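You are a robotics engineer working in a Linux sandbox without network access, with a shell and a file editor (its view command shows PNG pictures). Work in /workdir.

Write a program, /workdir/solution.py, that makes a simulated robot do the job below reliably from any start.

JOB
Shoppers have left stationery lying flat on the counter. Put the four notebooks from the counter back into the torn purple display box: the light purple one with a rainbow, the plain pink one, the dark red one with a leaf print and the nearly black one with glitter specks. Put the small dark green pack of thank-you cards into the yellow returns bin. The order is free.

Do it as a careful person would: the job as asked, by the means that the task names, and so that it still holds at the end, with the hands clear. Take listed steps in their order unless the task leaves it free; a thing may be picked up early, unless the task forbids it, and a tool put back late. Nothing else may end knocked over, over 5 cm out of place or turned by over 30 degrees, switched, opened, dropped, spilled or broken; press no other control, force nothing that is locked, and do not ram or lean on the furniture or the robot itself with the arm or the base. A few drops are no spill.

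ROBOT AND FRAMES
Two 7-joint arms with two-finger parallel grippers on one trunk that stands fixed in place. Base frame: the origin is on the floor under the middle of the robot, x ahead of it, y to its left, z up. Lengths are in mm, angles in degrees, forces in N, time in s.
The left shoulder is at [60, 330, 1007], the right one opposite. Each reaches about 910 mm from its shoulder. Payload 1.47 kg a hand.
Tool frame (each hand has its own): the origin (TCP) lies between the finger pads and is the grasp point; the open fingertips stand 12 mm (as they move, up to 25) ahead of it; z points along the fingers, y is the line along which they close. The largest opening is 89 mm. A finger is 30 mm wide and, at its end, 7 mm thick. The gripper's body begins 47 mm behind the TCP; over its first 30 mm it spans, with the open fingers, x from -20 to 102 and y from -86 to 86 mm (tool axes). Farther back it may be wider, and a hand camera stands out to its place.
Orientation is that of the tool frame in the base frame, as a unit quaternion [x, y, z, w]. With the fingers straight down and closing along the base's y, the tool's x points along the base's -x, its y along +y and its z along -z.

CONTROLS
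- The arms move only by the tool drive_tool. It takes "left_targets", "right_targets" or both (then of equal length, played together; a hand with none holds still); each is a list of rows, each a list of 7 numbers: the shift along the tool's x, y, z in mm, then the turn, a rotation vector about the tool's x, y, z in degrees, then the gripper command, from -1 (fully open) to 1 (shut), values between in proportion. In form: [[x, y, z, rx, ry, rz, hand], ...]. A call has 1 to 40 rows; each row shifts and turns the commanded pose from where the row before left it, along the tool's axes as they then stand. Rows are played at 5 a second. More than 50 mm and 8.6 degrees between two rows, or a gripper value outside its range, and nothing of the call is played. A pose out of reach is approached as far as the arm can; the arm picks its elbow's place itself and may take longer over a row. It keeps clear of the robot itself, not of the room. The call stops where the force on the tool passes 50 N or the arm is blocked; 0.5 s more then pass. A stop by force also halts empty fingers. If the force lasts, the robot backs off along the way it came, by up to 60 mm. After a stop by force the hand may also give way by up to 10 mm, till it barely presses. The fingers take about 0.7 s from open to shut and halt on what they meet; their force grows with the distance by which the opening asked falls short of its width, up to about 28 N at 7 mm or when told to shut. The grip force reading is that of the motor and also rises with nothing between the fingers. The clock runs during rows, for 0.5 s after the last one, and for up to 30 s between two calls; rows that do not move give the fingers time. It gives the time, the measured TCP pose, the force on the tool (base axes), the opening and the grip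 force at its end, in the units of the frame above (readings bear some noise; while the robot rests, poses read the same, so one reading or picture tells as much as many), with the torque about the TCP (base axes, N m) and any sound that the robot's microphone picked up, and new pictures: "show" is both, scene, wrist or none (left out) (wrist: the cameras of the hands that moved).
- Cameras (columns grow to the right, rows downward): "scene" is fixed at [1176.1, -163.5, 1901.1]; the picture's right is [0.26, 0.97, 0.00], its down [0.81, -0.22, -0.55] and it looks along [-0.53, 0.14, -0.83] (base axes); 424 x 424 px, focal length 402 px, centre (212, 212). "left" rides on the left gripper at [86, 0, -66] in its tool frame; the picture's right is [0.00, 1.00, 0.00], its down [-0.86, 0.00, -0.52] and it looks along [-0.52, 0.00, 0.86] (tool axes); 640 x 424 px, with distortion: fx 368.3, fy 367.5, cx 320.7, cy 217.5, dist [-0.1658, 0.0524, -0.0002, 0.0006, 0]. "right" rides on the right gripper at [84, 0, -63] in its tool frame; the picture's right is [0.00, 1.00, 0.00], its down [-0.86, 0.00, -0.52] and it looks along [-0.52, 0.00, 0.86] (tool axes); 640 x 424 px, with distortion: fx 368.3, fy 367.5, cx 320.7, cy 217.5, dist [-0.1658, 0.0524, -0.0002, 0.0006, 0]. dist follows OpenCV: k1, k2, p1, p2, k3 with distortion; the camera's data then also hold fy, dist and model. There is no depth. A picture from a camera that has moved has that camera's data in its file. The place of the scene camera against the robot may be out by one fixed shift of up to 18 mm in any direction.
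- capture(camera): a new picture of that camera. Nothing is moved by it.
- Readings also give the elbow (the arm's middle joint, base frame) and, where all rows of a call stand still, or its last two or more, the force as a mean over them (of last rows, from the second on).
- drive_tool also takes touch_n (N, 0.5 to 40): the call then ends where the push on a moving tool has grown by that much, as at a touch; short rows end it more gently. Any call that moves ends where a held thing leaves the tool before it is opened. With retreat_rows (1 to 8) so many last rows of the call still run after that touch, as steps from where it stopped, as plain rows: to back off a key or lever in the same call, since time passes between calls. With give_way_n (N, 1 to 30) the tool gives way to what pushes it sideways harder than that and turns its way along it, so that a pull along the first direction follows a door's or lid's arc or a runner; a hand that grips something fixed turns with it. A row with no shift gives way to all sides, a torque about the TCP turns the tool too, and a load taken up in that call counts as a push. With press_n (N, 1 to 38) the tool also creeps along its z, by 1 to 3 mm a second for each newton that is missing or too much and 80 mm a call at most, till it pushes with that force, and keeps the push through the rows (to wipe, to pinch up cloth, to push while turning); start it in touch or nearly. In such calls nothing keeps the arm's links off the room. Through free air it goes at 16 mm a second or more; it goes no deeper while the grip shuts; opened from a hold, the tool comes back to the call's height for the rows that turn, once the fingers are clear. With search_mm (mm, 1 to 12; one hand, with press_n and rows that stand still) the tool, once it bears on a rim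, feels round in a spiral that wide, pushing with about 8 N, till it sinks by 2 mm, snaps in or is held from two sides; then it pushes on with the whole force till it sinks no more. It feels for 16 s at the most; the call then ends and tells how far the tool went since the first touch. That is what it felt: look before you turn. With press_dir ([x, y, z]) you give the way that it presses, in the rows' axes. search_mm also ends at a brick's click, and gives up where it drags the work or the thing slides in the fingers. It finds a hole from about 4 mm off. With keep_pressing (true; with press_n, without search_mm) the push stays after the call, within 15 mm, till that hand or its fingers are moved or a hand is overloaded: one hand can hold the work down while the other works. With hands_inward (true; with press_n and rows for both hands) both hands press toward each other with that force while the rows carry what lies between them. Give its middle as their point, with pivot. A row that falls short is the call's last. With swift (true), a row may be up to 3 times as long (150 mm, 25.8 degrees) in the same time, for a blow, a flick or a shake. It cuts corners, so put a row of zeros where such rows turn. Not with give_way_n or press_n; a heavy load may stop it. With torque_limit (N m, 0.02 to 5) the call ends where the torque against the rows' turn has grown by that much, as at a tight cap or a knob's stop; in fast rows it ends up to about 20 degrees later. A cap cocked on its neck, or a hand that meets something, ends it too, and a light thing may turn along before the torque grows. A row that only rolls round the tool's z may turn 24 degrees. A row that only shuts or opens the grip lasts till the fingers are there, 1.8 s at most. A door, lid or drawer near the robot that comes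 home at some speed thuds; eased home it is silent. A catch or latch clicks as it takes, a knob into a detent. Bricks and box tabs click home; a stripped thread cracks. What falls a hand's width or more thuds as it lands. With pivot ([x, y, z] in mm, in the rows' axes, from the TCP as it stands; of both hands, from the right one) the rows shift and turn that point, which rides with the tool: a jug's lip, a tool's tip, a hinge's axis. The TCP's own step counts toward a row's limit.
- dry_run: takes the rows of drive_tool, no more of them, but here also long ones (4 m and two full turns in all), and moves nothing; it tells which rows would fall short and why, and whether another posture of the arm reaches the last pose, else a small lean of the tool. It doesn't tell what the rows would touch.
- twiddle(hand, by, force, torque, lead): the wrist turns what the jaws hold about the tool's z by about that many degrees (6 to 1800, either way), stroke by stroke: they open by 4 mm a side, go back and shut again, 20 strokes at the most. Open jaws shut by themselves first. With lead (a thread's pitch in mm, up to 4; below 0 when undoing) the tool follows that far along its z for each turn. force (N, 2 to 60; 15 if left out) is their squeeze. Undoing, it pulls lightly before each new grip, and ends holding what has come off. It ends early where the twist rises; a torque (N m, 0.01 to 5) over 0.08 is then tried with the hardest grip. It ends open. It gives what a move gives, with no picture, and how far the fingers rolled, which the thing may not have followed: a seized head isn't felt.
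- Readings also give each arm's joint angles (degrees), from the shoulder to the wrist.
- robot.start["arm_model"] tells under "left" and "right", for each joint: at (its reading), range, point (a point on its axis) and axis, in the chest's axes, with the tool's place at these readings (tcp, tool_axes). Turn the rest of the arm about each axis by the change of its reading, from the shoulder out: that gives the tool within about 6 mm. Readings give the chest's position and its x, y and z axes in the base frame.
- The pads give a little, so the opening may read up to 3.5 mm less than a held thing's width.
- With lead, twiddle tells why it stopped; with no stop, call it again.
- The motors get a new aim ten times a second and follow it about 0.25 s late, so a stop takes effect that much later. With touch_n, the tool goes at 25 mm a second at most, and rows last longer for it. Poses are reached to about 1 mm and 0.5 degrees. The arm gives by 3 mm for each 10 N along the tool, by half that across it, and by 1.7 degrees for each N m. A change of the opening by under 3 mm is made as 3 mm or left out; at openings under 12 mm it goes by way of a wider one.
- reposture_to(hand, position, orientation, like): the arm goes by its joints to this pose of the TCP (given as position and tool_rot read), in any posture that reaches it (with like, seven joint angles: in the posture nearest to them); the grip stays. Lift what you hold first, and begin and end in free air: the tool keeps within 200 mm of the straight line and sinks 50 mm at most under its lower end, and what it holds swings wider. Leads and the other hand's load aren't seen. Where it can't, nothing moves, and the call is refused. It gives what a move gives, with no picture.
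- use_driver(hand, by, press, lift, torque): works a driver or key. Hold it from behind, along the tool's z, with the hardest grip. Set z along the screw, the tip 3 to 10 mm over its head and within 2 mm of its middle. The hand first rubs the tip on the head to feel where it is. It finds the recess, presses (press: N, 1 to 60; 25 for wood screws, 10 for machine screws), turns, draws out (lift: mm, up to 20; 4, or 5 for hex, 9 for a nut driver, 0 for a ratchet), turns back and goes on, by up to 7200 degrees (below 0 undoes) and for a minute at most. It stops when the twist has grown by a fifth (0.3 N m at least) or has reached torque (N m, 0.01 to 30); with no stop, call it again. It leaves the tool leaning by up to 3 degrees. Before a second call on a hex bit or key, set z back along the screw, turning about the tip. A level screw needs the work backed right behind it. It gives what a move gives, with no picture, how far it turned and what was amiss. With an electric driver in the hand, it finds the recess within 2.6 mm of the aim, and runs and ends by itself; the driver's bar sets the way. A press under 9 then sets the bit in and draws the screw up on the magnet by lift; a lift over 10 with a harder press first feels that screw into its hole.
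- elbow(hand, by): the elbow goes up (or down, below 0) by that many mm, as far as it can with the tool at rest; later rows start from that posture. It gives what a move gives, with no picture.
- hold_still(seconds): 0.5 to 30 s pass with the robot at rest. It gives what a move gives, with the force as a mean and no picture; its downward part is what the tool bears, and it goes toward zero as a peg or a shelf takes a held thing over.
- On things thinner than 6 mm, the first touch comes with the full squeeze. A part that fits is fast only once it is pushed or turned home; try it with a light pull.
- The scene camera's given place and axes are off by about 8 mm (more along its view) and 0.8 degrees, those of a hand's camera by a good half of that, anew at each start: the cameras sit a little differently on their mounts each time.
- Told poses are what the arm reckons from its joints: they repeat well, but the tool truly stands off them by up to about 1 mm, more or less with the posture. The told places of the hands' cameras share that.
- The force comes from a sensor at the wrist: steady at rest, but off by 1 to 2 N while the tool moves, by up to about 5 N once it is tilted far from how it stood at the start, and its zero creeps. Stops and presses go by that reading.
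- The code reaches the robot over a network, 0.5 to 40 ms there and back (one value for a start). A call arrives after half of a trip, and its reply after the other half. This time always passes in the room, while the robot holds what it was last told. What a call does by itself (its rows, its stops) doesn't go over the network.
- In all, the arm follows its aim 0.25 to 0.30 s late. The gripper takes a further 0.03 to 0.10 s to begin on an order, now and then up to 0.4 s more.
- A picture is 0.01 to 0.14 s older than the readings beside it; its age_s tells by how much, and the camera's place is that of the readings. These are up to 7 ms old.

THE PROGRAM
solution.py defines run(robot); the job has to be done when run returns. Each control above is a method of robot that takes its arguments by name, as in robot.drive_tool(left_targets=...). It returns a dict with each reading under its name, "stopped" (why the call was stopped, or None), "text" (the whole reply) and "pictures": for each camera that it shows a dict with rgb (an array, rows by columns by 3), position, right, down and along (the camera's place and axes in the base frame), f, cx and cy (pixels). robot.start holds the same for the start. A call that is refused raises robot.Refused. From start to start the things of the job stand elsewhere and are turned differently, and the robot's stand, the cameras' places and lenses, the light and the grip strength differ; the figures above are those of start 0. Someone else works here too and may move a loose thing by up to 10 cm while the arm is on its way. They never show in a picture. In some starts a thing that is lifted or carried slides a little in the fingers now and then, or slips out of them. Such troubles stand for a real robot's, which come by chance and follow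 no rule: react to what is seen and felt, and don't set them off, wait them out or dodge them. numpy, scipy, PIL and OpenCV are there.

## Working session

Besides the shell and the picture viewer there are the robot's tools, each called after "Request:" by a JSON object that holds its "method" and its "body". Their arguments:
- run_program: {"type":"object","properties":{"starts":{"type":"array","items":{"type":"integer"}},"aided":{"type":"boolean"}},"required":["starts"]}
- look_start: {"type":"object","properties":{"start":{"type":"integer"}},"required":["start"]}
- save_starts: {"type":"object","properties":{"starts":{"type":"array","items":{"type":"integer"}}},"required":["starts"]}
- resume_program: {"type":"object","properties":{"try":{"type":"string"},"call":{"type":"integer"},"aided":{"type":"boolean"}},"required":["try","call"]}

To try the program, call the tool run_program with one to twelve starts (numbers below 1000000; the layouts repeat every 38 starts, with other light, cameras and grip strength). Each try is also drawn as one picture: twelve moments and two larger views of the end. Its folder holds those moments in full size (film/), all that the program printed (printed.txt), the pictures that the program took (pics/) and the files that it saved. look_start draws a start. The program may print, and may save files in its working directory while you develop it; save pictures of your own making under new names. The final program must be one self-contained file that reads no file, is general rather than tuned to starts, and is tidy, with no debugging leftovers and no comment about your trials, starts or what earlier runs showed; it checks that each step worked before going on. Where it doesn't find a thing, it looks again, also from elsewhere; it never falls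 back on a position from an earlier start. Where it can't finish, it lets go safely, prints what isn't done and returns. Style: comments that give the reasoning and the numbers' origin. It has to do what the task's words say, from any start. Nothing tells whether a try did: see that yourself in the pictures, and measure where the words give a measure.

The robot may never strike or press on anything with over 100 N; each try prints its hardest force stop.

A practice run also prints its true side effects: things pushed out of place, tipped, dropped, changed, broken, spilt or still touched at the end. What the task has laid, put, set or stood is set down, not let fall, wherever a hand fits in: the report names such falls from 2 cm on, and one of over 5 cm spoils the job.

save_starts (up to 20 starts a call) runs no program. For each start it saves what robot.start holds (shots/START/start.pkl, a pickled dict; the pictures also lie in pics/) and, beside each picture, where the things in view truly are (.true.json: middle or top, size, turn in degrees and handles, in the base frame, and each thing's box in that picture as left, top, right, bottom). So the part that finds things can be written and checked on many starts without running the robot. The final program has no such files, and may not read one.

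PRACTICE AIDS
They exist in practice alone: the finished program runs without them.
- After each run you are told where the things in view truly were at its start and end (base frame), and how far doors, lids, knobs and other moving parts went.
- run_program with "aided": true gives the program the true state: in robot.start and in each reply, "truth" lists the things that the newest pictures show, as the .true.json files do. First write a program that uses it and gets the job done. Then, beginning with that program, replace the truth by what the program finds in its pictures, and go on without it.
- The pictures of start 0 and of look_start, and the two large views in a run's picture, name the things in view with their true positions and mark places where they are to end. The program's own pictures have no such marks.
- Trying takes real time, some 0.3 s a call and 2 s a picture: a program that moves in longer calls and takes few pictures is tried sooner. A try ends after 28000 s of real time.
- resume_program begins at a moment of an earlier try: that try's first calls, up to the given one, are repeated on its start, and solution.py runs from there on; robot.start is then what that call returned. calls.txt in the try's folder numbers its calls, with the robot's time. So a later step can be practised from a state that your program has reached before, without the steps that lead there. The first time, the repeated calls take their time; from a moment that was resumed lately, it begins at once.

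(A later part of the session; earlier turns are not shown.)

```bash
cd /workdir; cat src/e_body.py
```

```text
# ------------------------------------------------------------------------------------ motion

WRIST, WRIST_REACH = 247.0, 720.0  # from the TCP back to the wrist; from the shoulder out to it
JOINT_ROOM = 13.0  # nearer to a stop than this, the arm's own planner swings the elbow about
TRAVEL_ROOM, LINK_ROOM, HAND_ROOM = 25.0, 12.0, 2.0  # clearances kept
# Beyond these joint angles the robot may answer a posture with quite another one, in a wide swing.
TAME = np.array([[-160.0, -62, -148, 10, -148, 0, -160], [160, 76, 148, 158, 148, 148, 160]])
PARKED = np.array([0.0, -28, 0, 46, 0, 70, 0])  # upright, within 230 mm of the first axis
JOINT_WEIGHTS = np.array([1.0, 1.0, 0.8, 0.8, 0.5, 0.5, 0.3])  # how far each joint swings things


@dataclass
class Move:
    """A way of doing a step: tool poses to be run straight through, each with its hand shape."""
    hand: str
    steps: list  # of (position, rotation, shape)
    cost: float = 0.0
    detail: object = None
    onward: list = None  # of (cost, posture): the ways to begin the step after this one


def swing(a, b):
    """How much an arm has to move between two postures."""
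    return np.linalg.norm((a - b) * JOINT_WEIGHTS, axis=-1)


class Body:
    """The robot's two arms: readings, collision checks, planning and moving."""

    def __init__(self, robot, risk):
        """risk: how bad it would be to lose a load, as a function of its poses."""
        self.robot, self.state, self.risk = robot, robot.start, risk
        chest = np.array(self.state["chest position"])
        self.arms = {hand: Arm(self.state["arm_model"][hand], chest) for hand in HANDS}
        self.asked = dict.fromkeys(HANDS, OPEN)  # the openings last ordered
        self.loads = dict.fromkeys(HANDS)
        self.mounts = dict.fromkeys(("scene", *HANDS), np.zeros(3))  # see View
        self.room = []  # the solids around the robot
        self.random = np.random.default_rng(0)

    def pose(self, hand):
        return (np.array(self.state[hand + "_position"], float),
                Rotation.from_quat(self.state[hand + "_tool_rot"]).as_matrix())

    def joints(self, hand):
        return np.array(self.state[hand + "_joint angles"], float)

    def gap(self, hand):
        return self.state[hand + "_finger_gap"]

    def shape(self, hand):
        return hand_shape(self.gap(hand), self.loads[hand])

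    def spheres(self, hand):
        """The centres and radii of the spheres that cover an arm as it now stands."""
        arm, (position, rotation) = self.arms[hand], self.pose(hand)
        centres, radii = placed(self.shape(hand), position[None], rotation[None])
        return np.vstack([arm.spheres(self.joints(hand))[0], centres[0]]), np.r_[arm.radii, radii]

    def view(self, camera, picture, counter):
        columns = lattice([60], [-330, 330], np.arange(760, 1000, 45))
        centres, radii = zip(*map(self.spheres, HANDS), (columns, np.full(len(columns), 62)))
        return View(picture, self.mounts[camera], np.concatenate(centres), np.concatenate(radii), counter)

    def solids(self, hand, alone):
        """What this arm has to avoid; alone, the other arm is taken to be parked."""
        if alone:
            return self.room + STAND + [solid(self.arms[other(hand)].shoulder * (1, 1, 0),
                                              (0, 0), (0, 0), (1000, 1800), 130)]
        return self.room + STAND + [ball(c, r + 15) for c, r in zip(*self.spheres(other(hand))) if r >= 10]

    def link_room(self, hand, q, solids):
        """The clearance of the links from the solids, and of the hand from its own upper arm."""
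        arm = self.arms[hand]
        centres = arm.spheres(q)
        upper = arm.links < 3  # these always touch their own column
        room = clearance(solids, centres[:, ~upper], arm.radii[~upper])
        room = np.minimum(room, clearance(self.room + STAND[:2], centres[:, upper], arm.radii[upper]))
        parts, radii = placed(np.array([[0, 0, -40, 70], [70, 0, -75, 40]]), *arm.pose(q))
        apart = np.linalg.norm(parts[:, :, None] - centres[:, None, arm.links < 4], axis=-1)
        return np.minimum(room, (apart - radii[:, None] - arm.radii[arm.links < 4]).min((1, 2)))

    # ---- planning

    def entries(self, move, slack=0.0, here=False):
        """The postures from which a move can be run through, as (cost, posture).
        slack asks for more room all round; here, for the posture that the arm is in."""
        arm, solids = self.arms[move.hand], self.solids(move.hand, alone=not here)
        if any(np.linalg.norm(p - r[:, 2] * WRIST - arm.shoulder) > WRIST_REACH for p, r, _ in move.steps):
            return []
        track = [move.steps[0][:2]]
        for start, end in zip([move.steps[0]] + move.steps, move.steps):
            if clearance(solids, *placed(end[2], *between(start, end, (8, 3)))).min() < HAND_ROOM:
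                return []
            track += zip(*between(start, end, (45, 14)))
        now, random = self.joints(move.hand), np.random.default_rng(0)  # like questions, like answers
        seeds = np.vstack([now, now + random.normal(0, 20, (5, 7)),
                           random.uniform(arm.low, arm.high, (50, 7)) * 0.8])
        entry, miss = arm.solve([now], *track[0], 6) if here else arm.solve(seeds, *track[0], 22, True)
        entry = entry[miss < 1.5]
        entry = entry[np.unique(np.round(entry / 15), axis=0, return_index=True)[1]]
        q, worst = entry, np.zeros(len(entry))
        for position, rotation in track[1:]:  # the robot follows rows by least joint motion, too
            if not len(q):
                break
            moved, miss = arm.solve(q, position, rotation, 3)
            stops = np.minimum(moved - arm.low, arm.high - moved).min(1) - JOINT_ROOM - slack
            room = self.link_room(move.hand, moved, solids) - LINK_ROOM - slack
            jump = abs(moved - q).max(1)
            worst = np.maximum(worst, 6 * np.maximum(25 - stops, 0) + 3 * np.maximum(50 - room, 0)
                               + 10 * np.maximum(jump - 15, 0))
            good = (miss < 1.5) & (stops > 0) & (room > 0) & (jump < 28)
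            entry, q, worst = entry[good], moved[good], worst[good]
        costs = move.cost + worst + 3 * np.maximum(-35 - entry[:, 1], 0)  # it avoids leaning far back
        costs += 15 * abs(entry - np.clip(entry, *TAME)).sum(1)
        if move.onward and len(q):
            later, postures = map(np.array, zip(*move.onward))
            costs += (later + self.carry_costs(move.hand, q, postures)).min(1)
        return list(zip(costs, entry))

    def carry_costs(self, hand, starts, goals):
        """For each pair of postures. A load is best carried the short way, and turned little."""
        traces = np.einsum("aij,bij->ab", self.arms[hand].pose(starts)[1], self.arms[hand].pose(goals)[1])
        return 2 * swing(starts[:, None], goals) + 2 * np.degrees(np.arccos(np.clip((traces - 1) / 2, -1, 1)))

    def rank(self, moves, patience=25, **options):
        """The feasible ones among the moves as (cost, move, posture), cheapest first, with the way
        there included."""
        found, since = [], 0
        for move in sorted(moves, key=lambda m: m.cost):
            if found and (since > patience or move.cost > found[0][0]):
                break
            now = self.joints(move.hand)
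            ways = [(cost + (swing(now, q) if self.loads[move.hand] is None
                             else self.carry_costs(move.hand, now[None], q[None]).item()), move, q)
                    for cost, q in self.entries(move, **options)]
            found = sorted(found + sorted(ways, key=lambda f: f[0])[:2], key=lambda f: f[0])
            since += bool(found)
        return found

    def route(self, hand, goal, growth):
        """Postures that lead to the goal through free air, or None. A lazy roadmap: the links of
        the cheapest chain of random postures are checked and priced, till it stays the cheapest.
        growth: mm of clearance to be gained per degree away from a tight end."""
        arm, shape, load = self.arms[hand], self.shape(hand), self.loads[hand]
        solids = self.solids(hand, alone=False)
        ends = np.array([self.joints(hand), goal])

        def room(q):
            return np.minimum(self.link_room(hand, q, solids),
                              clearance(solids, *placed(shape, *arm.pose(q))))

        def toll(q):
            return np.ones(len(q)) if load is None else 1 + self.risk(*load.at(*arm.pose(q)))

        def clear(q, tight=room(ends) - 4):
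            away = abs(q[:, None] - ends).max(2)
            return room(q) >= np.minimum(TRAVEL_ROOM, (tight + growth * away).min(1))

        def price(a, b):
            """The factor on a link's length; 0 strikes the link out."""
            q = np.linspace(a, b, int(abs(b - a).max() / 2.5) + 2)
            return toll(q).mean() if clear(q).all() else 0

        def cheapest(costs):
            before, chain = dijkstra(costs, indices=1, return_predecessors=True)[1], [0]
            while before[chain[-1]] >= 0:
                chain.append(before[chain[-1]])
            return chain

        if 0 < price(*ends) < toll(ends).mean() + 0.1:
            return [goal]
        shares = self.random.uniform(0, 1, (400, 1))
        spreads = self.random.choice([10, 20, 35, 55], (400, 1))
        nodes = ends[0] + shares * (goal - ends[0]) + spreads * self.random.normal(size=(400, 7))
        if load is not None:  # every other one is drawn to where the load goes the straight way
            (first, last), rotations = load.at(*arm.pose(ends))
            middles = first + shares[::2] * (last - first) + self.random.normal(0, 35, (200, 3))
            rotations = (Slerp([0, 1], Rotation.from_matrix(rotations))(shares[::2, 0])
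                         * Rotation.from_rotvec(self.random.normal(0, 0.25, (200, 3)))).as_matrix()
            nodes[::2] = arm.solve(nodes[::2], middles - rotations @ load.middle, rotations, 6)[0]
        nodes = np.clip(nodes, *TAME)
        nodes = nodes[clear(nodes)]
        nodes = np.vstack([ends, nodes[np.argsort(toll(nodes), kind="stable")[:150]]])
        lengths = swing(nodes[:, None], nodes) ** 1.1 + 10
        costs = lengths * (toll(nodes)[:, None] + toll(nodes)) / 2
        checked = np.zeros(costs.shape, bool)
        for _ in range(300):
            chain = cheapest(costs)
            fresh = [(a, b) for a, b in zip(chain, chain[1:]) if not checked[a, b]]
            if not fresh:
                break
            for a, b in fresh:
                costs[a, b] = costs[b, a] = lengths[a, b] * price(nodes[a], nodes[b])
                checked[a, b] = checked[b, a] = True
                if not costs[a, b]:
                    break
        return list(nodes[cheapest(costs * checked)[1:]]) or None

    # ---- moving

    def track(self, hand, poses, pace):
        """The poses with so many put in between that none is over pace (mm, degrees) away."""
        return [pose for start, end in zip([self.pose(hand), *poses], poses)
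                for pose in zip(*between(start, end, pace))]

    def rows(self, hand, track):
        grip = np.clip(1 - 2 * self.asked[hand] / OPEN, -1, 1)
        rows = []
        for (start, own), (end, rotation) in zip([self.pose(hand), *track], track):
            twist = Rotation.from_matrix(own.T @ rotation).as_rotvec(degrees=True)
            rows.append([float(v) for v in (*own.T @ (end - start), *twist, grip)])
        return {hand + "_targets": rows[:40]}

    def glide(self, hand, poses, pace=(35, 7), **options):
        """Moves straight through the poses. With touch_n, tells whether it ended at a touch."""
        track = self.track(hand, poses, pace)
        while track:
            self.state = self.robot.drive_tool(**self.rows(hand, track), **options)
            self.check_load(hand)
            stopped, played = self.state["stopped"], 40
            if stopped and "left the tool" in stopped:
                # With the load still there, or none to lose, the robot has mistaken a pressed
                # thing for a held one.
                played = int(re.search(r"row (\d+)|$", stopped)[1] or 1)
                if played >= len(track):
                    track, poses = [], [self.pose(hand)]
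            elif stopped and "touch_n" in options:
                return True
            elif stopped:
                raise Trouble(stopped)
            track = self.track(hand, track[played:], (pace[0] + 6, pace[1] + 1))
        if np.linalg.norm(self.pose(hand)[0] - poses[-1][0]) > 12:
            raise Trouble(f"the {hand} hand fell short")
        return False

    def grip(self, hand, gap):
        self.asked[hand] = gap
        if abs(self.gap(hand) - gap) > 3:
            self.state = self.robot.drive_tool(**self.rows(hand, [self.pose(hand)]))

    def check_load(self, hand):
        """The shut jaws read the thing's thickness, less up to 3.5 mm, for as long as it is there."""
        load = self.loads[hand]
        if load is not None and self.state["stopped"]:
            self.state = self.robot.hold_still(seconds=0.5) | {"stopped": self.state["stopped"]}
        if load is not None and not 2.5 < self.gap(hand) < load.flat.thick + 4:
            self.loads[hand] = None
            raise Dropped(f"the {load.flat.name} is not in the {hand} hand")

    def hop(self, hand, q):
        """Goes to a posture; tells whether the robot took it rather than another with that pose."""
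        (position,), (rotation,) = self.arms[hand].pose(q)
        self.state = self.robot.reposture_to(
            hand=hand, position=position.tolist(), like=q.tolist(),
            orientation=Rotation.from_matrix(rotation).as_quat().tolist())
        self.check_load(hand)
        if self.state["stopped"]:
            raise Trouble(self.state["stopped"])
        return self.is_at(hand, q)

    def is_at(self, hand, q):
        arm, now = self.arms[hand], self.joints(hand)
        return (np.linalg.norm(arm.spheres(now) - arm.spheres(q), axis=-1).max() < 40
                and abs(now - q).max() < 25)

    def travel(self, hand, goal):
        """Takes an arm through free air to a posture, in hops short enough to keep to the route."""
        for growth in (0.7, 0.7, 0.1, 0.1, 0.1):
            route = self.route(hand, goal, growth)
            if route is None:
                continue
            hops = []
            for a, b in zip([self.joints(hand)] + route, route):
                span = abs((b - a) * np.maximum(JOINT_WEIGHTS, 0.6)).max()
                longest = 60 if self.loads[hand] is None else 30  # short hops are slower, too
                hops += list(np.linspace(a, b, int(span / longest) + 2)[1:]) if span > 1 else []
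            with contextlib.suppress(self.robot.Refused):
                if all(self.hop(hand, q) for q in hops[:-1]):
                    if hops:
                        self.hop(hand, hops[-1])
                    return True
        return False

    def park(self, hand):
        """Stands an arm up over its own column, out of the other's way."""
        arm, now, solids = self.arms[hand], self.joints(hand), self.solids(hand, alone=False)
        out = self.pose(hand)[0] - arm.shoulder
        if out[2] > 620 and np.hypot(*out[:2]) < 230:
            return True
        goals = PARKED + np.outer(np.arange(-150, 151, 30), np.eye(7)[0])
        room = np.minimum(self.link_room(hand, goals, solids),
                          clearance(solids, *placed(self.shape(hand), *arm.pose(goals))))
        costs = abs(goals[:, 0] - now[0] - now[2] / 2) + 5 * np.maximum(TRAVEL_ROOM + 15 - room, 0)
        return any(self.travel(hand, goal) for goal in goals[np.argsort(costs)[:3]])

    def can_run(self, move):
        """Whether a move runs from the present posture, by this model and by the robot's own."""
        if not self.entries(move, -6, here=True):
            return False
        rows = self.rows(move.hand, self.track(move.hand, move.steps, (400, 90)))
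        return not self.robot.dry_run(**rows).get(move.hand + " hand would fall short")

    def begin(self, moves):
        """Takes an arm to the start of the best of the moves that proves feasible; returns it."""
        for _, move, q in self.rank(moves)[:6]:
            if not self.park(other(move.hand)):  # the two are in each other's way
                self.park(move.hand)
            if self.park(other(move.hand)) and self.travel(move.hand, q) and self.can_run(move):
                return move
        raise NoWay("no arm has a way to do this step")

    def back_off(self, hand):
        """After a mishap: out along the roomiest of a few short ways."""
        position, rotation = self.pose(hand)
        solids, shape = self.solids(hand, alone=False), self.shape(hand)
        ways = [[(position - rotation[:, 2] * back, rotation),
                 (position - rotation[:, 2] * back + UP * up, rotation)]
                for back, up in ((0, 0), (0, 110), (60, 60), (110, 0))]

        def room(way):
            rooms = [clearance(solids, *placed(shape, *between(a, b, (8, 3))))
                     for a, b in zip([(position, rotation)] + way, way)]
            return 3 * min(np.concatenate(rooms).min(), 5) + min(rooms[-1][-1], 60)

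        with contextlib.suppress(Trouble, self.robot.Refused):
            self.glide(hand, max(ways, key=room), (15, 5))
```

```bash
cd /workdir; cat src/g_plan.py
```

```text
# ------------------------------------------------------------------------------------- moves

CAMERA, CAMERA_TILT = np.array([85.0, 0, -65]), 31.0  # on the hand, from the robot's data
PINCH_GAP = 40.0  # leaves 15 mm above and below the thing as the fingers go round it
EDGE_ROOM = 7.0  # between the lower fingertip and the counter's front
PINCH_DEPTH = {"box": (22, 32, 32), "bin": (17, 23, 28)}  # least, planned and most
FINGER_HALF, TIP_HALF = 15.0, 12.0  # half the width of a finger, and of its very end
CIRCLE, SLIDE_PER_DEGREE = 10.0, 2.4  # see circles
RELEASE_GAP, LAY_GAP = 16.0, 32.0
SAG = 34.0  # a load may have slid by the whole depth of the pinch, so it is felt down from that high
LEAN = 6.0  # a 7 by 152 mm notebook tips over from 2.6 degrees on, so it surely falls to the wall
FIRST_FOOT, NEXT_FOOT = 47.0, 16.0  # from a side wall, and from notebook to notebook: room for a finger


def look_moves(hand, shoulder, shape, point, distance):
    """Poses from which the hand's camera looks at a point, the more steeply the better."""
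    out = bearing(point - shoulder)
    for tilt, spin, farther in itertools.product((0, 20, 40, 55), range(0, 360, 45), (0, 120)):
        along = turn(heading(out - 90), tilt) @ -UP
        rotation = axes(along, heading(out + spin)) @ turn((0, 1, 0), CAMERA_TILT)
        position = point - along * (distance + farther) - rotation @ CAMERA
        yield Move(hand, [(position, rotation, shape)], 3 * tilt + farther / 2)


def holds(flat, twist):
    """Where the two fingertips may press: (spot on the cover, direction of the line between them,
    cost). For a twist, spread across one end is best: pressed in the middle, a thing grips the
    counter at all four corners, with more leverage than the fingers have."""
    ends = [((s * (flat.length / 2 - 19), 0), 90, 0) for s in (1, -1)]
    sides = [((0, s * (flat.width / 2 - 19)), 0, 10 + twist / 3) for s in (1, -1)]
    middle = [((0, 0), line, 10 + twist / 2) for line in range(0, 180, 30)]
    return ends + sides + middle


def stroke_moves(hand, shoulder, flat, counter, start, end):
    """Ways to press a thing's cover and slide it from start to end (in the counter's frame). The
    fingers are fully open, where they are stiffest."""
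    twist = abs(end[2] - start[2])
    places = np.linspace(start, end, int(max(np.hypot(*(end - start)[:2]) / 40, twist / 8)) + 2)
    places = [combine(counter, place) for place in places]
    shape = hand_shape(OPEN)
    shape[shape[:, 2] < -20, 3] += CIRCLE * (circles(start, end) > 0)
    for spot, line, cost in holds(flat, twist):
        tips = np.array(spot) + np.outer((-1, 1), heading(line)[:2]) * (OPEN / 2 + 3.5)
        tips = into_place(counter, [from_place(place, tips) for place in places])
        inside = np.minimum(tips[..., 0], -tips[..., 1])
        if inside.min() < -4 or inside.mean(1).min() < 18:  # past an edge they would tip it up
            continue
        for flip, tilt in itertools.product((0, 180), (0, 18, -18, 33, -33, 46, -46)):
            own = axes(-UP, heading(line + flip + 90)) @ turn((0, 1, 0), tilt)
            # A tilted fingertip bears on its corner, which lies lower than its middle.
            height = TOP + flat.thick + TIP_HALF * abs(np.sin(np.radians(tilt)))
            rotations = [turn(UP, place[2]) @ own for place in places]
            steps = [(from_place(place, (*spot, height)) - rotation[:, 2] * fingertip(OPEN), rotation, shape)
                     for place, rotation in zip(places, rotations)]
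            (first, r0, _), (last, r1, _) = steps[0], steps[-1]
            out = (first - shoulder)[:2]
            if r0[:2, 2] @ unit(out) < -0.05 and np.hypot(*out) > 400:
                continue  # far out, only a lean toward the shoulder helps
            # Before and after, the hand stands back so that its camera sees the whole cover.
            before, after = (np.array([*place[:2], TOP]) + rotation @ (20, 0, -185)
                             for place, rotation in ((places[0], r0), (places[-1], r1)))
            yield Move(hand, [(before, r0, shape), (first + UP * 36, r0, shape), *steps,
                              (last + UP * 36, r1, shape), (after, r1, shape)], cost + 2.5 * abs(tilt))


def circles(start, end):
    """A thing that is sliding anyway turns with little torque. Where a stroke is too short for
    its twist, the fingers go round in so many small circles meanwhile."""
    wanted = SLIDE_PER_DEGREE * abs(end[2] - start[2]) - np.hypot(*(end - start)[:2])
    return int(np.ceil(wanted / (2 * np.pi * CIRCLE))) if wanted > 12 else 0


def circling(poses, count):
    """The poses of a stroke with that many circles laid over them."""
    if not count:
        return poses
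    shares = np.linspace(0, 1, 8 * count + 3)
    ticks = np.linspace(0, 1, len(poses))
    positions = interp1d(ticks, [pose[0] for pose in poses], axis=0)(shares)
    rotations = Slerp(ticks, Rotation.from_matrix([pose[1] for pose in poses]))(shares).as_matrix()
    positions[1:-1] += [CIRCLE * heading(45 * i) for i in range(8 * count + 1)]
    return list(zip(positions, rotations))


def most_aside(flat, slant):
    """A thing that lies aslant overhangs more toward one corner, so the pinch may shift that way."""
    return (flat.across / 2 - FINGER_HALF - 5) * min(1, abs(slant) / 40)


def pinch_inset(flat, slant, depth, aside):
    """How far inside the edge a thing's middle may lie for the lower finger to pass that edge."""
    c, s = abs(heading(slant)[:2])
    return (flat.along / 2 - depth) * c + (aside - FINGER_HALF) * s - EDGE_ROOM


def pinch_moves(hand, flat, counter, place):
    """Ways to pinch and lift a thing that lies at this place (in the counter's frame), if it
    overhangs far enough: as deep as planned, and as near the middle as that allows."""
    slant = wrap(place[2] + flat.pinch_yaw, 180)
    least, planned, most = PINCH_DEPTH[flat.home]
    grips = [(depth, aside) for depth in np.arange(least, most + 1)
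             for aside in np.linspace(0, most_aside(flat, slant), 8)
             if pinch_inset(flat, slant, depth, aside) >= place[0] - 0.01]
    if abs(slant) > 68 or not grips:
        return
    depth, aside = max(grips, key=lambda grip: 10 * min(grip[0], planned) + grip[0] / 2 - grip[1])
    ahead = heading(counter[2] + slant)
    for side in (1, -1):
        load = Load(flat, depth, -aside * side * np.sign(slant))
        rotation = axes(ahead, heading(counter[2] + slant + 90 * side))
        grasp = from_place(counter, (*place[:2], TOP + flat.thick / 2 + 0.5)) - rotation @ load.middle
        empty, full = hand_shape(PINCH_GAP), hand_shape(flat.thick, load)
        inward = heading(counter[2])
        yield Move(hand, [(grasp + shift, rotation, shape) for shift, shape in (
            (UP * 75 - ahead * 48, empty), (-ahead * 48, empty), (-ahead * 3, empty),
            (UP * 20, hand_shape(flat.thick)), (UP * 55 + inward * 12, full),
            (UP * 80 + inward * 55, full))], 0.0, (load, grasp))


def upright_moves(hand, flat, place):
    """Ways to pinch a thing that stands on its edge, from above; the steps are those of any pinch."""
    load = Load(flat, PINCH_DEPTH[flat.home][1])
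    empty, full = hand_shape(PINCH_GAP), hand_shape(flat.thick, load)
    for facing in (0, 180):
        rotation = axes(-UP, heading(place[2] + facing))
        grasp = np.array([*place[:2], TOP + flat.along / 2]) - rotation @ load.middle
        yield Move(hand, [(grasp + UP * up, rotation, shape) for up, shape in (
            (110, empty), (55, empty), (3, empty), (20, empty), (35, full), (50, full))], 0.0, (load, grasp))


def stand_moves(hand, shoulder, load, box, feet):
    """Ways to stand a notebook in the box, leaning toward a side wall. It comes in through the
    torn front or from above, if need be tilted in its own plane for reach. feet: per side, how
    far from that wall the next one can stand."""
    full, empty = hand_shape(load.flat.thick, load), hand_shape(RELEASE_GAP)
    toward = np.sign(into_place(box, shoulder)[0])
    for side, spare, facing, tilt in itertools.product((1, -1), (0, 7), (0, 180), (0, 15, 30, 45)):
        foot = side * (BOX_Y - WALL - feet[side] - spare)

        def pose(x, y, lift, pitch, lean, shape=full):
            """x and y: of the notebook's lower edge, as it would stand without the pitch."""
            upright = turn((1, 0, 0), -side * lean) @ axes(-UP, heading(facing))
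            rotation = turn((0, 1, 0), toward * pitch) @ upright
            drop = (load.flat.along * np.cos(np.radians(pitch)) + load.flat.across * np.sin(np.radians(pitch))) / 2
            middle = (x, y, TOP + WALL + lift + drop) + side * np.sin(np.radians(lean)) * load.flat.along / 2 * np.array([0, 1, 0])
            return from_place(box, middle - rotation @ load.middle), turn(UP, box[2]) @ rotation, shape

        down = [pose(0, foot, SAG, 0, LEAN), pose(0, foot, 2, 0, LEAN), pose(0, foot, 45, 0, LEAN, empty),
                pose(toward * 40, foot / 2, 80, tilt / 2, 0, empty)]
        ways = [([pose(-205, 0, 50, tilt, 0), pose(-160, 0, lift, tilt, 0), pose(-15, 0, lift, tilt / 2, 0),
                  pose(0, 0, SAG + 5, 0, 0)], cost) for lift, cost in ((FLAP_HIGH + SAG + 30, 0), (FLAP_HIGH + SAG, 60))]
        ways.append(([pose(toward * tilt * 1.5, foot / 2, 200, tilt, 0),
                      pose(toward * tilt / 3, foot / 2, 110, tilt / 1.5, 0),
                      pose(0, foot / 2, SAG + 10, tilt / 6, 0)], 100))
        for way, cost in ways:
            yield Move(hand, way + down, cost + 3 * tilt + 10 * (feet[side] + 2 * spare - FIRST_FOOT),
                       (side, feet[side] + spare))


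def pitched(ahead, angle, side):
    """The fingers pointing ahead and down by angle, closing up and down, the camera to one side."""
    return axes(turn(np.cross(UP, ahead), angle) @ ahead, turn(UP, side) @ ahead)


def lay_moves(hand, load, bin_):
    """Ways to set the pack's free edge down by one wall of the bin, with the hand as flat as the
    opposite wall allows. Lengthwise there is more room to let the held edge down afterwards."""
    flat = load.flat
    full = hand_shape(flat.thick, load)
    for yaw in range(0, 360, 10):
        c, s = abs(heading(yaw)[:2])
        spare = (np.array([BIN_X, BIN_Y]) - WALL - 7
                 - flat.along / 2 * np.array([c, s]) - flat.across / 2 * np.array([s, c]))
        middle = np.minimum(60 * np.array([c, s]), spare) * np.sign(heading(yaw)[:2])
        ahead = heading(bin_[2] + yaw)
        foot = from_place(bin_, (*middle, TOP + WALL + 3)) + ahead * flat.along / 2
        for side, pitch in itertools.product((90, -90), (42, 46, 51, 57)):
            steps = []
            for back, up, flatter in ((45, 125, 10), (18, 70, 3), (0, SAG * 0.7, 0), (0, 3, 0)):
                rotation = pitched(ahead, pitch - flatter, side)
                steps.append((foot - ahead * back + UP * up - rotation @ load.foot, rotation, full))
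            cost = 12 * abs(pitch - 46) + 100 * (s > c) + 14 * (11 - min(spare.min(), 11))
            yield Move(hand, steps, cost, (ahead, side))


def release_moves(hand, pose, load, ahead, side):
    """Ways for the lower finger to let the pack's held edge down and get out from under it. The
    cost follows the height from which that edge is left to drop."""
    along, shape = load.flat.along, hand_shape(LAY_GAP)
    foot = pose[0] + pose[1][:, 2] * load.ahead
    pitch = np.degrees(np.arcsin(-pose[1][2, 2]))

    def step(back, up, angle):
        rotation = pitched(ahead, angle, side)
        lower = rotation[:, 1] * -np.sign(rotation[:2, 1] @ ahead[:2]) * LAY_GAP / 2
        return foot - ahead * back + UP * up - lower - rotation[:, 2] * fingertip(LAY_GAP), rotation, shape

    for steep, back, up in itertools.product((82, 72, 62, 52), (108, 100, 90, 78), (10, 22, 36, 50)):
        drop = max(up, np.sqrt(max(along ** 2 - back ** 2, 0)))
        yield Move(hand, [(*pose, shape), step(back * 0.75, (up + 45) / 2, (pitch + 2 * steep) / 3),
                          step(back, up, steep), step(back + 6, up + 45, steep),
                          step(back + 25, 125, (pitch + steep) / 2 - 8)], 30 * drop + 5 * up, LAY_GAP)
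    # Where there is no room or reach for that, the fingers just part and draw back.
    shape = hand_shape(RELEASE_GAP)
    yield Move(hand, [(pose[0] - pose[1][:, 2] * back + UP * up, pose[1], shape)
                      for back, up in ((0, 0), (28, 0), (75, 30))], 3000, RELEASE_GAP)
```

```bash
cd /workdir; sed -n 1,260p src/h_job.py
```

```text
# --------------------------------------------------------------------------------------- job

TOUCH_N, PRESS_N = 3.0, 7.0  # a fingertip grips a cover about twice as well as the counter does
TRIES = 8  # for each thing
LANE_SPOTS = (-150, -400, -650, -900, -1150)  # along the counter, one camera view apart


class Job:
    """What is known of the counter, and the steps that tidy it."""

    def __init__(self, robot):
        self.robot, self.body = robot, Body(robot, self.risk)
        self.shoulders = {hand: arm.shoulder for hand, arm in self.body.arms.items()}
        self.counter = None
        self.homes = {}  # the places of the box and the bin
        self.overviews = {}  # for each of them, the scene camera's view when it was measured
        self.places = {}  # of the things on the counter, where last seen
        self.edge_seen = None  # the thing last seen in one picture with the counter's edge
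        self.feet = {1: FIRST_FOOT, -1: FIRST_FOOT}  # free from here on, at the box's two side walls
        self.done = set()
        self.plans = {}  # kept while the room stays the same
        self.last_pinch = None
        self.shunned = []  # places on the edge that no arm could get to after all
        self.lifted = set()  # what has been in a hand, and so may be in its container

    def left(self):
        return [flat for flat in FLATS if flat not in self.done]

    # ---- looking

    def furnish(self, without=None, corner_known=True):
        """Tells the body what is in the room. What isn't found yet is allowed for generously."""
        room = [solid(self.counter, *piece) for piece in FURNITURE]
        for kind, place in self.homes.items():
            room += container_solids(kind, place)
        for flat, place in self.places.items():  # these matter where they overhang
            if flat != without:
                room.append(solid(place, *np.outer((flat.length, flat.width), (-0.5, 0.5)), (TOP - 4, TOP)))
        if len(self.homes) < 2:
            room.append(solid(self.counter, (150, 760), (-2000, 0), (TOP, TOP + BOX_BACK + 15)))
        if not corner_known:
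            room += [solid(self.counter, (0, 310), (-2000, 2000), (0, TOP)),
                     solid(self.counter, (310, 800), (-2000, 2000), (0, 1700))]
        self.body.room = room

    def snap(self, camera):
        return self.body.view(camera, self.robot.capture(camera=camera)["pictures"][camera], self.counter)

    def look(self, point, distance, aside=None):
        """A view of a point from a hand's camera; with aside, from well away from that view. A
        loaded hand looks for itself, or it would have to be parked high up with its load."""
        body, point = self.body, np.array([*point[:2], TOP])
        shapes = ({hand: body.shape(hand) for hand in HANDS if body.loads[hand]}
                  or dict.fromkeys(HANDS, hand_shape(OPEN)))
        moves = [move for hand, shape in shapes.items()
                 for move in look_moves(hand, self.shoulders[hand], shape, point, distance)
                 if aside is None or np.linalg.norm(move.steps[0][0] + move.steps[0][1] @ CAMERA - aside.eye) > 130]
        hand = body.begin(moves).hand
        if body.loads[hand] is None:
            body.grip(hand, OPEN)
        return self.snap(hand)

    def hulls(self, but=None):
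        return [hull for kind, place in self.homes.items() if kind != but
                for hull in container_hulls(kind, place)]

    def find_counter(self):
        """The hands start over the counter; tipped where they are, their cameras see its edge."""
        body = self.body
        views = [body.view("scene", body.state["pictures"]["scene"], None)]
        own = {hand: [body.view(hand, body.state["pictures"][hand], None)] for hand in HANDS}
        for tip in (24, 14, -50):
            for hand in HANDS:
                position, rotation = body.pose(hand)
                with contextlib.suppress(Trouble):
                    body.glide(hand, [(position - (2 * max(tip, 0), 0, 0), turn((0, 1, 0), tip) @ rotation)])
                own[hand].append(self.snap(hand))
                shift = find_mount(own[hand], *body.pose(hand))
                body.mounts[hand] = body.mounts[hand] + shift
                for view in own[hand]:
                    view.eye = view.eye + shift @ view.basis
            views[1:] = own["left"] + own["right"]
            front = find_front(views[1:])
            if front is not None:
                break
        else:
            raise Trouble("the counter is not to be seen")
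        # The left end is trusted only when seen from nearly above.
        spot = max(into_place(front, view.eye)[1] for view in views[1:])
        for _ in range(4):
            corner = find_corner(views[1:], front)
            spot = spot + 200 if corner is None else into_place(front, corner)[1] - 130
            self.counter = combine(front, (0, spot + 130, 0))
            self.furnish(corner_known=corner is not None)
            views.append(self.look(from_place(front, (130, spot)), 420))
            corner = find_corner(views[-1:], front)
            if corner is not None:
                self.counter = corner
                return views
        raise Trouble("the counter's end is not to be seen")

    def find_home(self, kind, views=(), aside=None):
        """Finds the box or the bin, and measures it in a close view."""
        near = self.homes.get(kind)
        if near is None:
            near = find_container(views, kind, self.counter)
        view = aside
        for spot in (None, None, *LANE_SPOTS):
            if near is not None:
                view = self.look(near, 400, aside=view)
                near = find_container([view.without(self.hulls(kind))], kind, self.counter, near)
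                if near is not None:
                    self.homes[kind], self.overviews[kind] = near, self.snap("scene")
                    self.furnish()
                    return view
            wide = self.snap("scene") if spot is None else self.look(from_place(self.counter, (300, spot)), 480)
            near = find_container([wide], kind, self.counter)
        raise Trouble(f"the {kind} is not to be seen")

    def spot(self, flat, view, near):
        """Finds a thing in a view, and the counter's edge beside it: measured in one picture, the
        overhang is free of the camera's own error."""
        view = view.without(self.hulls())
        found = find_flat([view], flat, self.counter, near)
        if found is None:
            return False
        self.places[flat], self.edge_seen = found, None
        shift = front_edge(view, self.counter, found) if view.on_hand else None
        if shift is not None:
            self.counter, self.edge_seen = combine(self.counter, (shift, 0, 0)), flat
        self.furnish(flat)
        return True

    def glance(self, views):
        """Keeps up with the things that show in views taken for another purpose."""
        views = [view.without(self.hulls()) for view in views]
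        for flat in self.left():
            found = find_flat(views, flat, self.counter)
            if found is not None:
                self.places[flat] = found

    def find(self, flat):
        """Gets a close view of a thing: where it was, from two sides, then all along the counter."""
        view = None
        for spot in (None, None, *LANE_SPOTS, None):
            near = self.places.get(flat)
            for _ in range(2 if near is not None else 0):
                view = self.look(near, 300, aside=view)
                if self.spot(flat, view, near):
                    return
            self.places.pop(flat, None)
            with contextlib.suppress(Trouble):
                self.glance([self.snap("scene") if spot is None
                             else self.look(from_place(self.counter, (170, spot)), 460)])
        raise Trouble(f"the {flat.name} is not to be seen on the counter")

    # ---- planning

    def footprints(self):
        """What stands on the counter, as (place in the counter's frame, half sizes)."""
        box, bin_ = (relative(self.counter, self.homes[kind]) for kind in ("box", "bin"))
        return [*FOOTPRINTS, (box, (BOX_X, BOX_Y)), (bin_, (BIN_X, BIN_Y)),
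                (combine(box, (-FLAP_REACH / 2, 0, 0)), (FLAP_REACH / 2, BOX_GAP))]

    def risk(self, middles, rotations):
        """A load is best carried low, and so that a slip would leave it on the bare counter, where
        it can be picked up again. One that lands on an edge topples toward either face."""
        high = middles[:, 2] - TOP
        topple = rotations[:, :, 1] * (90, 90, 0)
        x, y, _ = into_place(self.counter, np.concatenate([middles + topple, middles - topple])).T
        places = np.column_stack([x, y, 0 * x])
        apart = np.min([separation(places, (0, 0), *piece) for piece in self.footprints()], 0)
        landing = 12 * ramp(np.minimum(x, -y), 60 + np.tile(high, 2) / 5, -30) + 3 * ramp(apart, 90, 0)
        return landing.reshape(2, -1).max(0) + 3 * ramp(high, 110, 400)

    def deliveries(self, hand, load):
        home = self.homes[load.flat.home]
        if load.flat.home == "bin":
            return lay_moves(hand, load, home)
        return stand_moves(hand, self.shoulders[hand], load, home, self.feet)

    def carriers(self, flat):
        """The hands that can put a thing where it belongs, each with its ways to begin that."""
        def ways(hand, slack):
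            found = []
            for move in sorted(self.deliveries(hand, Load(flat, PINCH_DEPTH[flat.home][1])),
                               key=lambda m: m.cost):
                if not found or move.cost < min(cost for cost, _ in found) + 100:
                    found += self.body.entries(move, slack)
            return found

        if flat.home not in self.plans:
            found = {hand: ways(hand, 3) for hand in HANDS}
            if not any(found.values()):
                found = {hand: ways(hand, 0) for hand in HANDS}
            self.plans[flat.home] = {hand: found[hand] for hand in HANDS if found[hand]}
        return self.plans[flat.home]

    def pinches(self, flat, place):
        if any(np.hypot(*(place - bad)[:2]) < 45 and abs(wrap(place - bad, 180)[2]) < 12
               for bad in self.shunned):
            return []
        return [replace(move, onward=ways) for hand, ways in self.carriers(flat).items()
                for move in pinch_moves(hand, flat, self.counter, place)]

    def shun(self, place):
        self.shunned.append(place)
        self.plans = {}

    def station_cost(self, flat, place):
        """The cost of pinching at this place on the edge, with room to spare for a stroke's error,
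        and of putting the thing away from there."""
        key = flat.home, *np.round(place)
        if key not in self.plans:
            self.plans[key] = min((cost for move in self.pinches(flat, place)
                                   for cost, _ in self.body.entries(move, 7)), default=np.inf)
        return self.plans[key]

    def way_to_edge(self, flat):
        """The cheapest way to slide a thing to where it can be pinched: (cost, lane, goal)."""
        loose = [(relative(self.counter, place), (f.length / 2, f.width / 2))
                 for f, place in self.places.items() if f != flat]
        lane = Lane(flat, relative(self.counter, self.places[flat]), self.footprints(), loose,
                    into_place(self.counter, list(self.shoulders.values()))[:, :2])
        options = []
        for y, slant in lattice(np.arange(-1200.0, -50, 30), np.arange(-60, 61, 15)):
            x = pinch_inset(flat, slant, PINCH_DEPTH[flat.home][1], 0.75 * most_aside(flat, slant))
            if x > 17:  # or it would be about to tip over the edge
                goal = np.array([x, y, slant - flat.pinch_yaw])
                options.append((lane.costs[lane.node(goal)] + 2 * abs(slant), goal))
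        best = np.inf, lane, None
        least = min((cost for ways in self.carriers(flat).values() for cost, _ in ways), default=np.inf)
        for cost, goal in sorted(options, key=lambda option: option[0]):
            if cost + least + 380 >= best[0]:  # no station costs less
                break
            cost += self.station_cost(flat, goal)
            if cost < best[0]:
                best = cost, lane, goal
        return best

    # ---- handling

    def slide(self, flat):
        """One stroke of the way to the edge."""
        body = self.body
        _, lane, goal = self.way_to_edge(flat)
        if goal is None:
            raise Trouble(f"there is no place to pinch the {flat.name}")
        start, ends = lane.start, []
        if (abs(wrap(goal - start, 180)) < (4, 6, 2.5)).all():  # it is there, yet can't be pinched
            return self.shun(goal)
        for end, left in lane.strokes(goal)[::-1]:
            step = abs(end - start)
            # The last bit, out over the edge, is a short stroke of its own, measured anew.
            blind = end[0] < min(48, start[0] - 3) and (np.hypot(*step[:2]) > 170 or step[2] > 35)
            if step[2] < 95 and not blind and (not ends or left > ends[-1][1] + 25 + 15 * len(ends)):
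                ends.append((end, left))
        move = body.begin(
            replace(move, cost=move.cost + 1.5 * left + 100 * (left > 0), detail=end)
            for end, left in ends for hand in HANDS
```

```bash
cd /workdir; sed -n 260,520p src/h_job.py; cat exp/dev.py
```

```text
            for end, left in ends for hand in HANDS
            for move in stroke_moves(hand, self.shoulders[hand], flat, self.counter, start, end))
        hand, end, planned = move.hand, move.detail, self.places[flat]
        body.grip(hand, OPEN)

        # It may have been moved while the arm was on its way.
        if not self.spot(flat, self.snap(hand), planned):
            return self.find(flat)
        start = relative(self.counter, self.places[flat])
        start[2] = lane.start[2] + wrap(start[2] - lane.start[2], 180)
        if np.hypot(*(start - lane.start)[:2]) > 25 or abs(start[2] - lane.start[2]) > 8:
            return None
        if end[0] < min(40, start[0] - 3) and self.edge_seen != flat:
            end = np.array([min(40, start[0]), *end[1:]])
        moves = stroke_moves(hand, self.shoulders[hand], flat, self.counter, start, end)
        move = min(moves, key=lambda m: np.linalg.norm(m.steps[1][0] - move.steps[1][0])
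                   + 100 * np.linalg.norm(m.steps[1][1] - move.steps[1][1]), default=None)
        if move is None or not body.entries(move, -6, here=True):
            return None

        _, above, first, *way, lifted, back = move.steps
        body.glide(hand, [above])
        touched = body.glide(hand, [(first[0] - UP * 10, first[1])], (4, 5), touch_n=TOUCH_N)
        offset = body.pose(hand)[0][2] - first[0][2]
        if touched and -5 < offset < 25:  # lower, the fingers have missed it and are on the counter
            way = circling([(p + UP * offset, r) for p, r, _ in (first, *way)], circles(start, end))
            body.glide(hand, way[1:], (12, 3.5), press_n=PRESS_N, press_dir=(first[1].T @ -UP).tolist())
            self.places[flat] = combine(self.counter, end)
            body.glide(hand, [lifted], (12, 5))
            body.glide(hand, [back])
        else:
            body.glide(hand, [above, move.steps[0]])
        if not self.spot(flat, self.snap(hand), self.places[flat]):
            self.find(flat)
        return None

    def ways_to_pinch(self, flat):
        return self.pinches(flat, relative(self.counter, self.places[flat]))

    def pinch(self, flat):
        """Takes an overhanging thing by its faces and lifts it; returns the move that did it."""
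        body = self.body
        try:
            move = self.last_pinch = body.begin(self.ways_to_pinch(flat))
        except NoWay:
            self.shun(relative(self.counter, self.places[flat]))
            raise
        hand, (load, grasp) = move.hand, move.detail
        _, before, (_, rotation, _), _, *lift = move.steps
        ahead = rotation[:, 2]
        body.grip(hand, PINCH_GAP)
        # From here the view is too flat to measure in, but it shows whether the thing has moved.
        seen = find_flat([self.snap(hand).without(self.hulls())], flat, self.counter, self.places[flat])
        if seen is not None and np.hypot(*(seen - self.places[flat])[:2]) > 22:
            self.places[flat] = seen
            raise Trouble(f"the {flat.name} has been moved")
        body.glide(hand, [before])
        if body.glide(hand, [(grasp, rotation)], (8, 5), touch_n=TOUCH_N + 1):
            short = (grasp - body.pose(hand)[0]) @ ahead + 5
            if load.depth - short < PINCH_DEPTH[flat.home][0] - 6:
                raise Trouble(f"the fingers met something short of the {flat.name}")
            load, grasp = Load(flat, load.depth - short), grasp - ahead * short
            body.glide(hand, [(grasp, rotation)])
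        body.grip(hand, 0)
        body.loads[hand] = load
        self.edge_seen = None
        body.check_load(hand)
        self.lifted.add(flat)
        del self.places[flat]
        body.glide(hand, [(grasp + UP * 20, rotation)], (8, 5))
        body.glide(hand, lift, (20, 5))
        return move

    def set_down(self, hand, pose):
        """Lowers the load from just above this pose till it bears."""
        if not self.body.glide(hand, [(pose[0] - UP * 14, pose[1])], (3, 5), touch_n=2.0):
            if not self.body.glide(hand, [(pose[0] - UP * 34, pose[1])], (3, 5), touch_n=2.0):
                raise Trouble("the load found nothing to stand on")

    def let_go(self, hand, gap):
        self.body.loads[hand] = None
        self.body.grip(hand, gap)

    def approach(self, hand):
        """Carries a load to the start of its way in; returns that move."""
        load = self.body.loads[hand]
        move, kind = self.body.begin(self.deliveries(hand, load)), load.flat.home
        if has_shifted(self.overviews[kind], self.snap("scene"), kind, self.homes[kind]):
            raise Trouble(f"the {kind} has been moved")
        return move

    def stand(self, hand):
        body, move = self.body, self.approach(hand)
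        *way, foot, lifted, away = move.steps
        body.glide(hand, way, (20, 5))
        self.set_down(hand, foot)
        self.let_go(hand, RELEASE_GAP)
        side, stood = move.detail
        self.feet[side] = stood + NEXT_FOOT
        body.glide(hand, [lifted], (6, 5))
        body.glide(hand, [away])

    def lay(self, hand):
        body, load = self.body, self.body.loads[hand]
        move = self.approach(hand)
        *way, foot = move.steps
        body.glide(hand, way, (20, 5))
        self.set_down(hand, foot)
        ways = body.rank(release_moves(hand, body.pose(hand), load, *move.detail), 3, here=True, slack=-6)
        out = next((way for _, way, _ in ways if body.can_run(way)), None)
        self.let_go(hand, out.detail if out else RELEASE_GAP)
        if out is None:
            position, rotation = body.pose(hand)
            body.glide(hand, [(position - rotation[:, 2] * 28, rotation), way[0]], (6, 3))
        else:
            body.glide(hand, out.steps[1:], (6, 3))

    def put_back(self, pinch):
        """Lays a load down where it was picked up, by the same way backward."""
        body, hand = self.body, pinch.hand
        body.begin([replace(pinch, steps=pinch.steps[:2:-1], onward=None)])
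        above, before, (_, rotation, _), *lift = pinch.steps
        body.glide(hand, lift[::-1], (20, 5))
        body.glide(hand, [(pinch.detail[1], rotation)], (3, 5), touch_n=2.0)
        self.let_go(hand, PINCH_GAP)
        body.glide(hand, [before, above])

    def deliver(self, pinch):
        """Takes the pinched thing to its container, which is measured anew after any mishap."""
        body, hand, flat = self.body, pinch.hand, pinch.detail[0].flat
        for attempt in range(4):
            try:
                if attempt:
                    self.find_home(flat.home)
                return (self.stand if flat.home == "box" else self.lay)(hand)
            except (Trouble, self.robot.Refused) as trouble:
                if body.loads[hand] is None:
                    raise
                print(f"{flat.name}: {trouble}")
                body.back_off(hand)
                if body.loads[hand] is None:
                    raise
        raise Trouble(f"there is no way into the {flat.home}")

    def is_home(self, flat):
        """Looks into the container and round it, if need be from two sides."""
        view = None
        for _ in range(2):
            view = self.find_home(flat.home, aside=view)
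            self.places.pop(flat, None)
            self.glance([view])
            if flat in self.places:
                return False
            if shows_inside(view, flat, self.homes[flat.home]):
                self.done.add(flat)
                self.shunned = []
                return True
        return False

    def strays(self):
        """The last check: things that were counted as put away but lie on the counter after all."""
        for hand in HANDS:
            self.body.park(hand)
        overview = self.snap("scene").without(self.hulls())
        for flat in FLATS:
            near = find_flat([overview], flat, self.counter)
            if near is not None and self.spot(flat, self.look(near, 300), near):
                self.done.remove(flat)
                self.lifted.discard(flat)
        return self.left()

    def put_away(self, flat):
        self.furnish(flat)
        self.plans = {}
        for _ in range(14):
            if self.body.rank(self.ways_to_pinch(flat)):
                if self.edge_seen == flat:
                    break
                self.find(flat)
                if self.body.rank(self.ways_to_pinch(flat)):
                    break
            self.slide(flat)
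        else:
            raise Trouble("it would not come to the edge")
        self.deliver(self.pinch(flat))
        if not self.is_home(flat):
            raise Trouble(f"it does not show in the {flat.home}")

    def survey(self):
        views = self.find_counter()
        self.furnish()
        views += [self.find_home(kind, views) for kind in ("box", "bin")]
        self.glance(views)
        for flat in FLATS:
            if flat not in self.places:
                with contextlib.suppress(Trouble):
                    self.find(flat)

    def effort(self, flat):
        """What is easiest to get to the edge goes first, which clears the way for the rest."""
        if flat not in self.places:  # one that has slipped may lie in the way, so it is looked for now
            return 0 if flat in self.lifted else 9999
        return min(self.way_to_edge(flat)[0], 9000) + 600 * (flat.home == "bin")

    def work(self):
        """Each thing gets two tries in a row, then the others have their turn."""
        failures = dict.fromkeys(FLATS, 0)
        while todo := [flat for flat in self.left() or self.strays() if failures[flat] < TRIES]:
            self.furnish()
            self.plans = {}
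            flat = min(todo, key=lambda f: (failures[f] // 2, self.effort(f)))
            try:
                if flat not in self.places and (flat in self.lifted or failures[flat]) and self.is_home(flat):
                    continue
                if flat not in self.places or failures[flat]:
                    self.find(flat)
                self.put_away(flat)
            except (Trouble, self.robot.Refused) as trouble:
                print(f"{flat.name}: {trouble}")
                failures[flat] += 1
                self.recover()

    def recover(self):
        """Gets both hands empty and clear of everything."""
        body = self.body
        for hand in HANDS:
            with contextlib.suppress(Trouble, self.robot.Refused):
                if body.loads[hand] is not None:
                    self.put_back(self.last_pinch)
            with contextlib.suppress(Trouble, self.robot.Refused):
                if body.loads[hand] is not None:  # as a last resort, straight down from where it is
                    position, rotation = body.pose(hand)
                    body.glide(hand, [(position - UP * 400, rotation)], (8, 5), touch_n=2.0)
            body.loads[hand] = None
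            if body.asked[hand] < RELEASE_GAP:
                body.grip(hand, PINCH_GAP)
            body.back_off(hand)


def run(robot):
    job = Job(robot)
    try:
        job.survey()
        job.work()
    except (Trouble, robot.Refused) as trouble:
        print(trouble)
    for hand in HANDS:
        with contextlib.suppress(Trouble, robot.Refused):
            job.body.park(hand)
    for flat in FLATS:
        if flat not in job.done:
            print(f"Not done: the {flat.name} is not in the {flat.home}.")


# ======== development hooks (not part of the final program) ========
import pickle, time
np.set_printoptions(precision=1, suppress=True, linewidth=220)
TN={'rainbow notebook':'rainbow notebook','pink notebook':'plain notebook','leaf notebook':'leaf notebook','glitter notebook':'glitter notebook','card pack':'small thank-you card pack','box':'torn display box','bin':'returns bin'}
DEV={'truth':{}, 'log':[], 'job':None, 't0':time.time()}
OUT=[]
def say(*a): OUT.append(a and ' '.join(['[%.0f|%.0f]'%(DEV['job'].body.state['clock'] if DEV['job'] else 0,time.time()-DEV['t0']),*map(str,a)])); open('log.txt','a').write(OUT[-1]+'\n')
def say0(*a): print('[%.0f|%.0f]'%(DEV['job'].body.state['clock'] if DEV['job'] else 0,time.time()-DEV['t0']),*a,flush=True)
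def tplace(name):
    t=DEV['truth'].get(TN[name])
    if t is None: return None
    return combine(np.array([*t.get('top',t.get('centre'))[:2],t['yaw']+(0. if name=='card pack' else 90.)]),(1.5,-2,2) if name=='box' else (0,0,0))
class Spy:
    def __init__(s,r): s.r=r; s.start=r.start; s.Refused=r.Refused; s.note(r.start); s.n=0
    def note(s,rep):
        if rep.get('pictures'): DEV['truth']={k:t for k,t in DEV['truth'].items() if k in (TN['box'],TN['bin']) or (rep.get('truth') and not DEV.get('moved'))}
        for t in rep.get('truth',[]) or []: DEV['truth'][t['name']]=t
    def __getattr__(s,k):
        f=getattr(s.r,k)
        def g(**a):
            s.n+=1; t=DEV['job'].body.state['clock'] if DEV['job'] else 0
            try: rep=f(**a)
            except s.Refused as e: say('REFUSED',k,e); raise
            if 'press_n' in a: DEV['moved']=True
            s.note(rep)
            if k=='reposture_to':
                d=np.array(rep[a['hand']+'_joint angles'])-a['like']
                if abs(d).max()>14: say('  hop deviates',a['hand'],np.array(a['like']),d,'%.1fs'%(rep['clock']-t))
            if k=='dry_run' and any('short' in x and rep[x] for x in rep): say('  dry_run:',rep['text'][:300].replace('\n',' '))
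            if rep.get('stopped') and 'as much as was asked' not in rep['stopped']: say('  STOP',k,rep['stopped'])
            for line in rep.get('text','').split('\n'):
                if 'sound' in line or 'hear' in line: say('  SOUND',line)
            return rep
        return g
_view=Body.view
def view(self,camera,picture,counter):
    v=_view(self,camera,picture,counter); v.index=len(DEV['log'])
    DEV['log'].append(dict(pic=picture,camera=camera,state={k:x for k,x in self.state.items() if k not in('pictures','text','truth')},loads={h:l and (l.flat.name,l.depth) for h,l in self.loads.items()},counter=counter,truth=dict(DEV['truth']),homes=dict(DEV['job'].homes),done=[f.name for f in DEV['job'].done]))
    return v
Body.view=view
def err(p,t,period): return 'NONE' if p is None else (f'{p}' if t is None else f'err {np.array([*(p-t)[:2],wrap(p[2]-t[2],period)])}')
_ff=find_flat
def find_flat(views,flat,counter,near=None,**k):
    p=_ff(views,flat,counter,near,**k); t=tplace(flat.name)
    o=DEV['job'].places.get(flat)
    if p is not None and o is not None and np.hypot(*(p-o)[:2])>22: say('  MOVED',flat.name,[v.index for v in views],(p-o)[:2],round(wrap(p[2]-o[2],180)))
    if near is not None or p is not None: say('  see',flat.name,[v.index for v in views],err(p,t,180),'' if p is None else relative(counter,p))
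    if USE_TRUTH and t is not None and (p is not None or near is not None): return t
    return p
_fc=find_container
def find_container(views,kind,counter,near=None):
    p=_fc(views,kind,counter,near); t=tplace(kind)
    if p is not None and kind in DEV['job'].homes and np.hypot(*(p-DEV['job'].homes[kind])[:2])>9: say('  MOVED',kind,p-DEV['job'].homes[kind])
    say('  see',kind,[v.index for v in views],err(p,t,360 if kind=='box' else 180))
    return t if USE_TRUTH and t is not None else p
_si=shows_inside
def shows_inside(v,f,h):
    r=_si(v,f,h); say('  inside',f.name,v.index,r); return r
_hs=has_shifted
def has_shifted(*a):
    r=_hs(*a); say('  shifted',a[2],a[0].index,a[1].index,'MOVED' if r else 'no'); return r
_fe=front_edge
def front_edge(*a):
    r=_fe(*a); say('  edge',r); return r
def wrap_method(cls,name,show=lambda s,a,r:''):
    f=getattr(cls,name)
    def g(self,*a,**k):
        if name!='begin': say(name,*[getattr(x,'name',x) for x in a if isinstance(x,(str,Flat))],'call',self.robot.n)
        r=f(self,*a,**k); t=show(self,a,r)
        if t: say(' ',name,'->',t)
        return r
    setattr(cls,name,g)
for n in ('find','find_home','slide','pinch','stand','lay','put_away','recover','put_back','is_home','strays'): wrap_method(Job,n)
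wrap_method(Job,'find_counter',lambda s,a,r:f'{s.counter} mounts {s.body.mounts["left"]} {s.body.mounts["right"]}')
wrap_method(Body,'begin',lambda s,a,r:f"{r.hand} cost {r.cost:.0f} q {s.joints(r.hand)} {'' if r.detail is None else r.detail if not isinstance(r.detail[0],Load) else (r.detail[0].depth,round(r.detail[0].aside))}")
_glide=Body.glide
_travel=Body.travel
def travel(self,hand,goal):
    r=_travel(self,hand,goal)
    if not r: say('  REFUSED no route',hand,self.joints(hand),goal)
    return r
Body.travel=travel
def glide(self,hand,poses,pace=(35,7),**o):
    r=_glide(self,hand,poses,pace,**o)
    if o: say('  glide',list(o)[0],'touched' if r else '','off',self.pose(hand)[0]-poses[-1][0],'F',self.state[hand+'_force'],'gap',self.gap(hand))
    return r
Body.glide=glide
_init=Job.__init__
def init(self,robot): _init(self,robot); DEV['job']=self
Job.__init__=init
import builtins
def print(*a,**k): builtins.print(*a,**k); say('PRINT',*a)
_run=run
def run(robot):
    try: _run(Spy(robot))
    finally:
        say('end')
        for e in DEV['log']: e['pic']=dict(e['pic'],rgb=cv2.imencode('.png',e['pic']['rgb'])[1])
        pickle.dump(({k:v for k,v in robot.start.items() if k!='pictures'}|{'mounts':DEV['job'].body.mounts},DEV['log']),open('views.pkl','wb'))
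```

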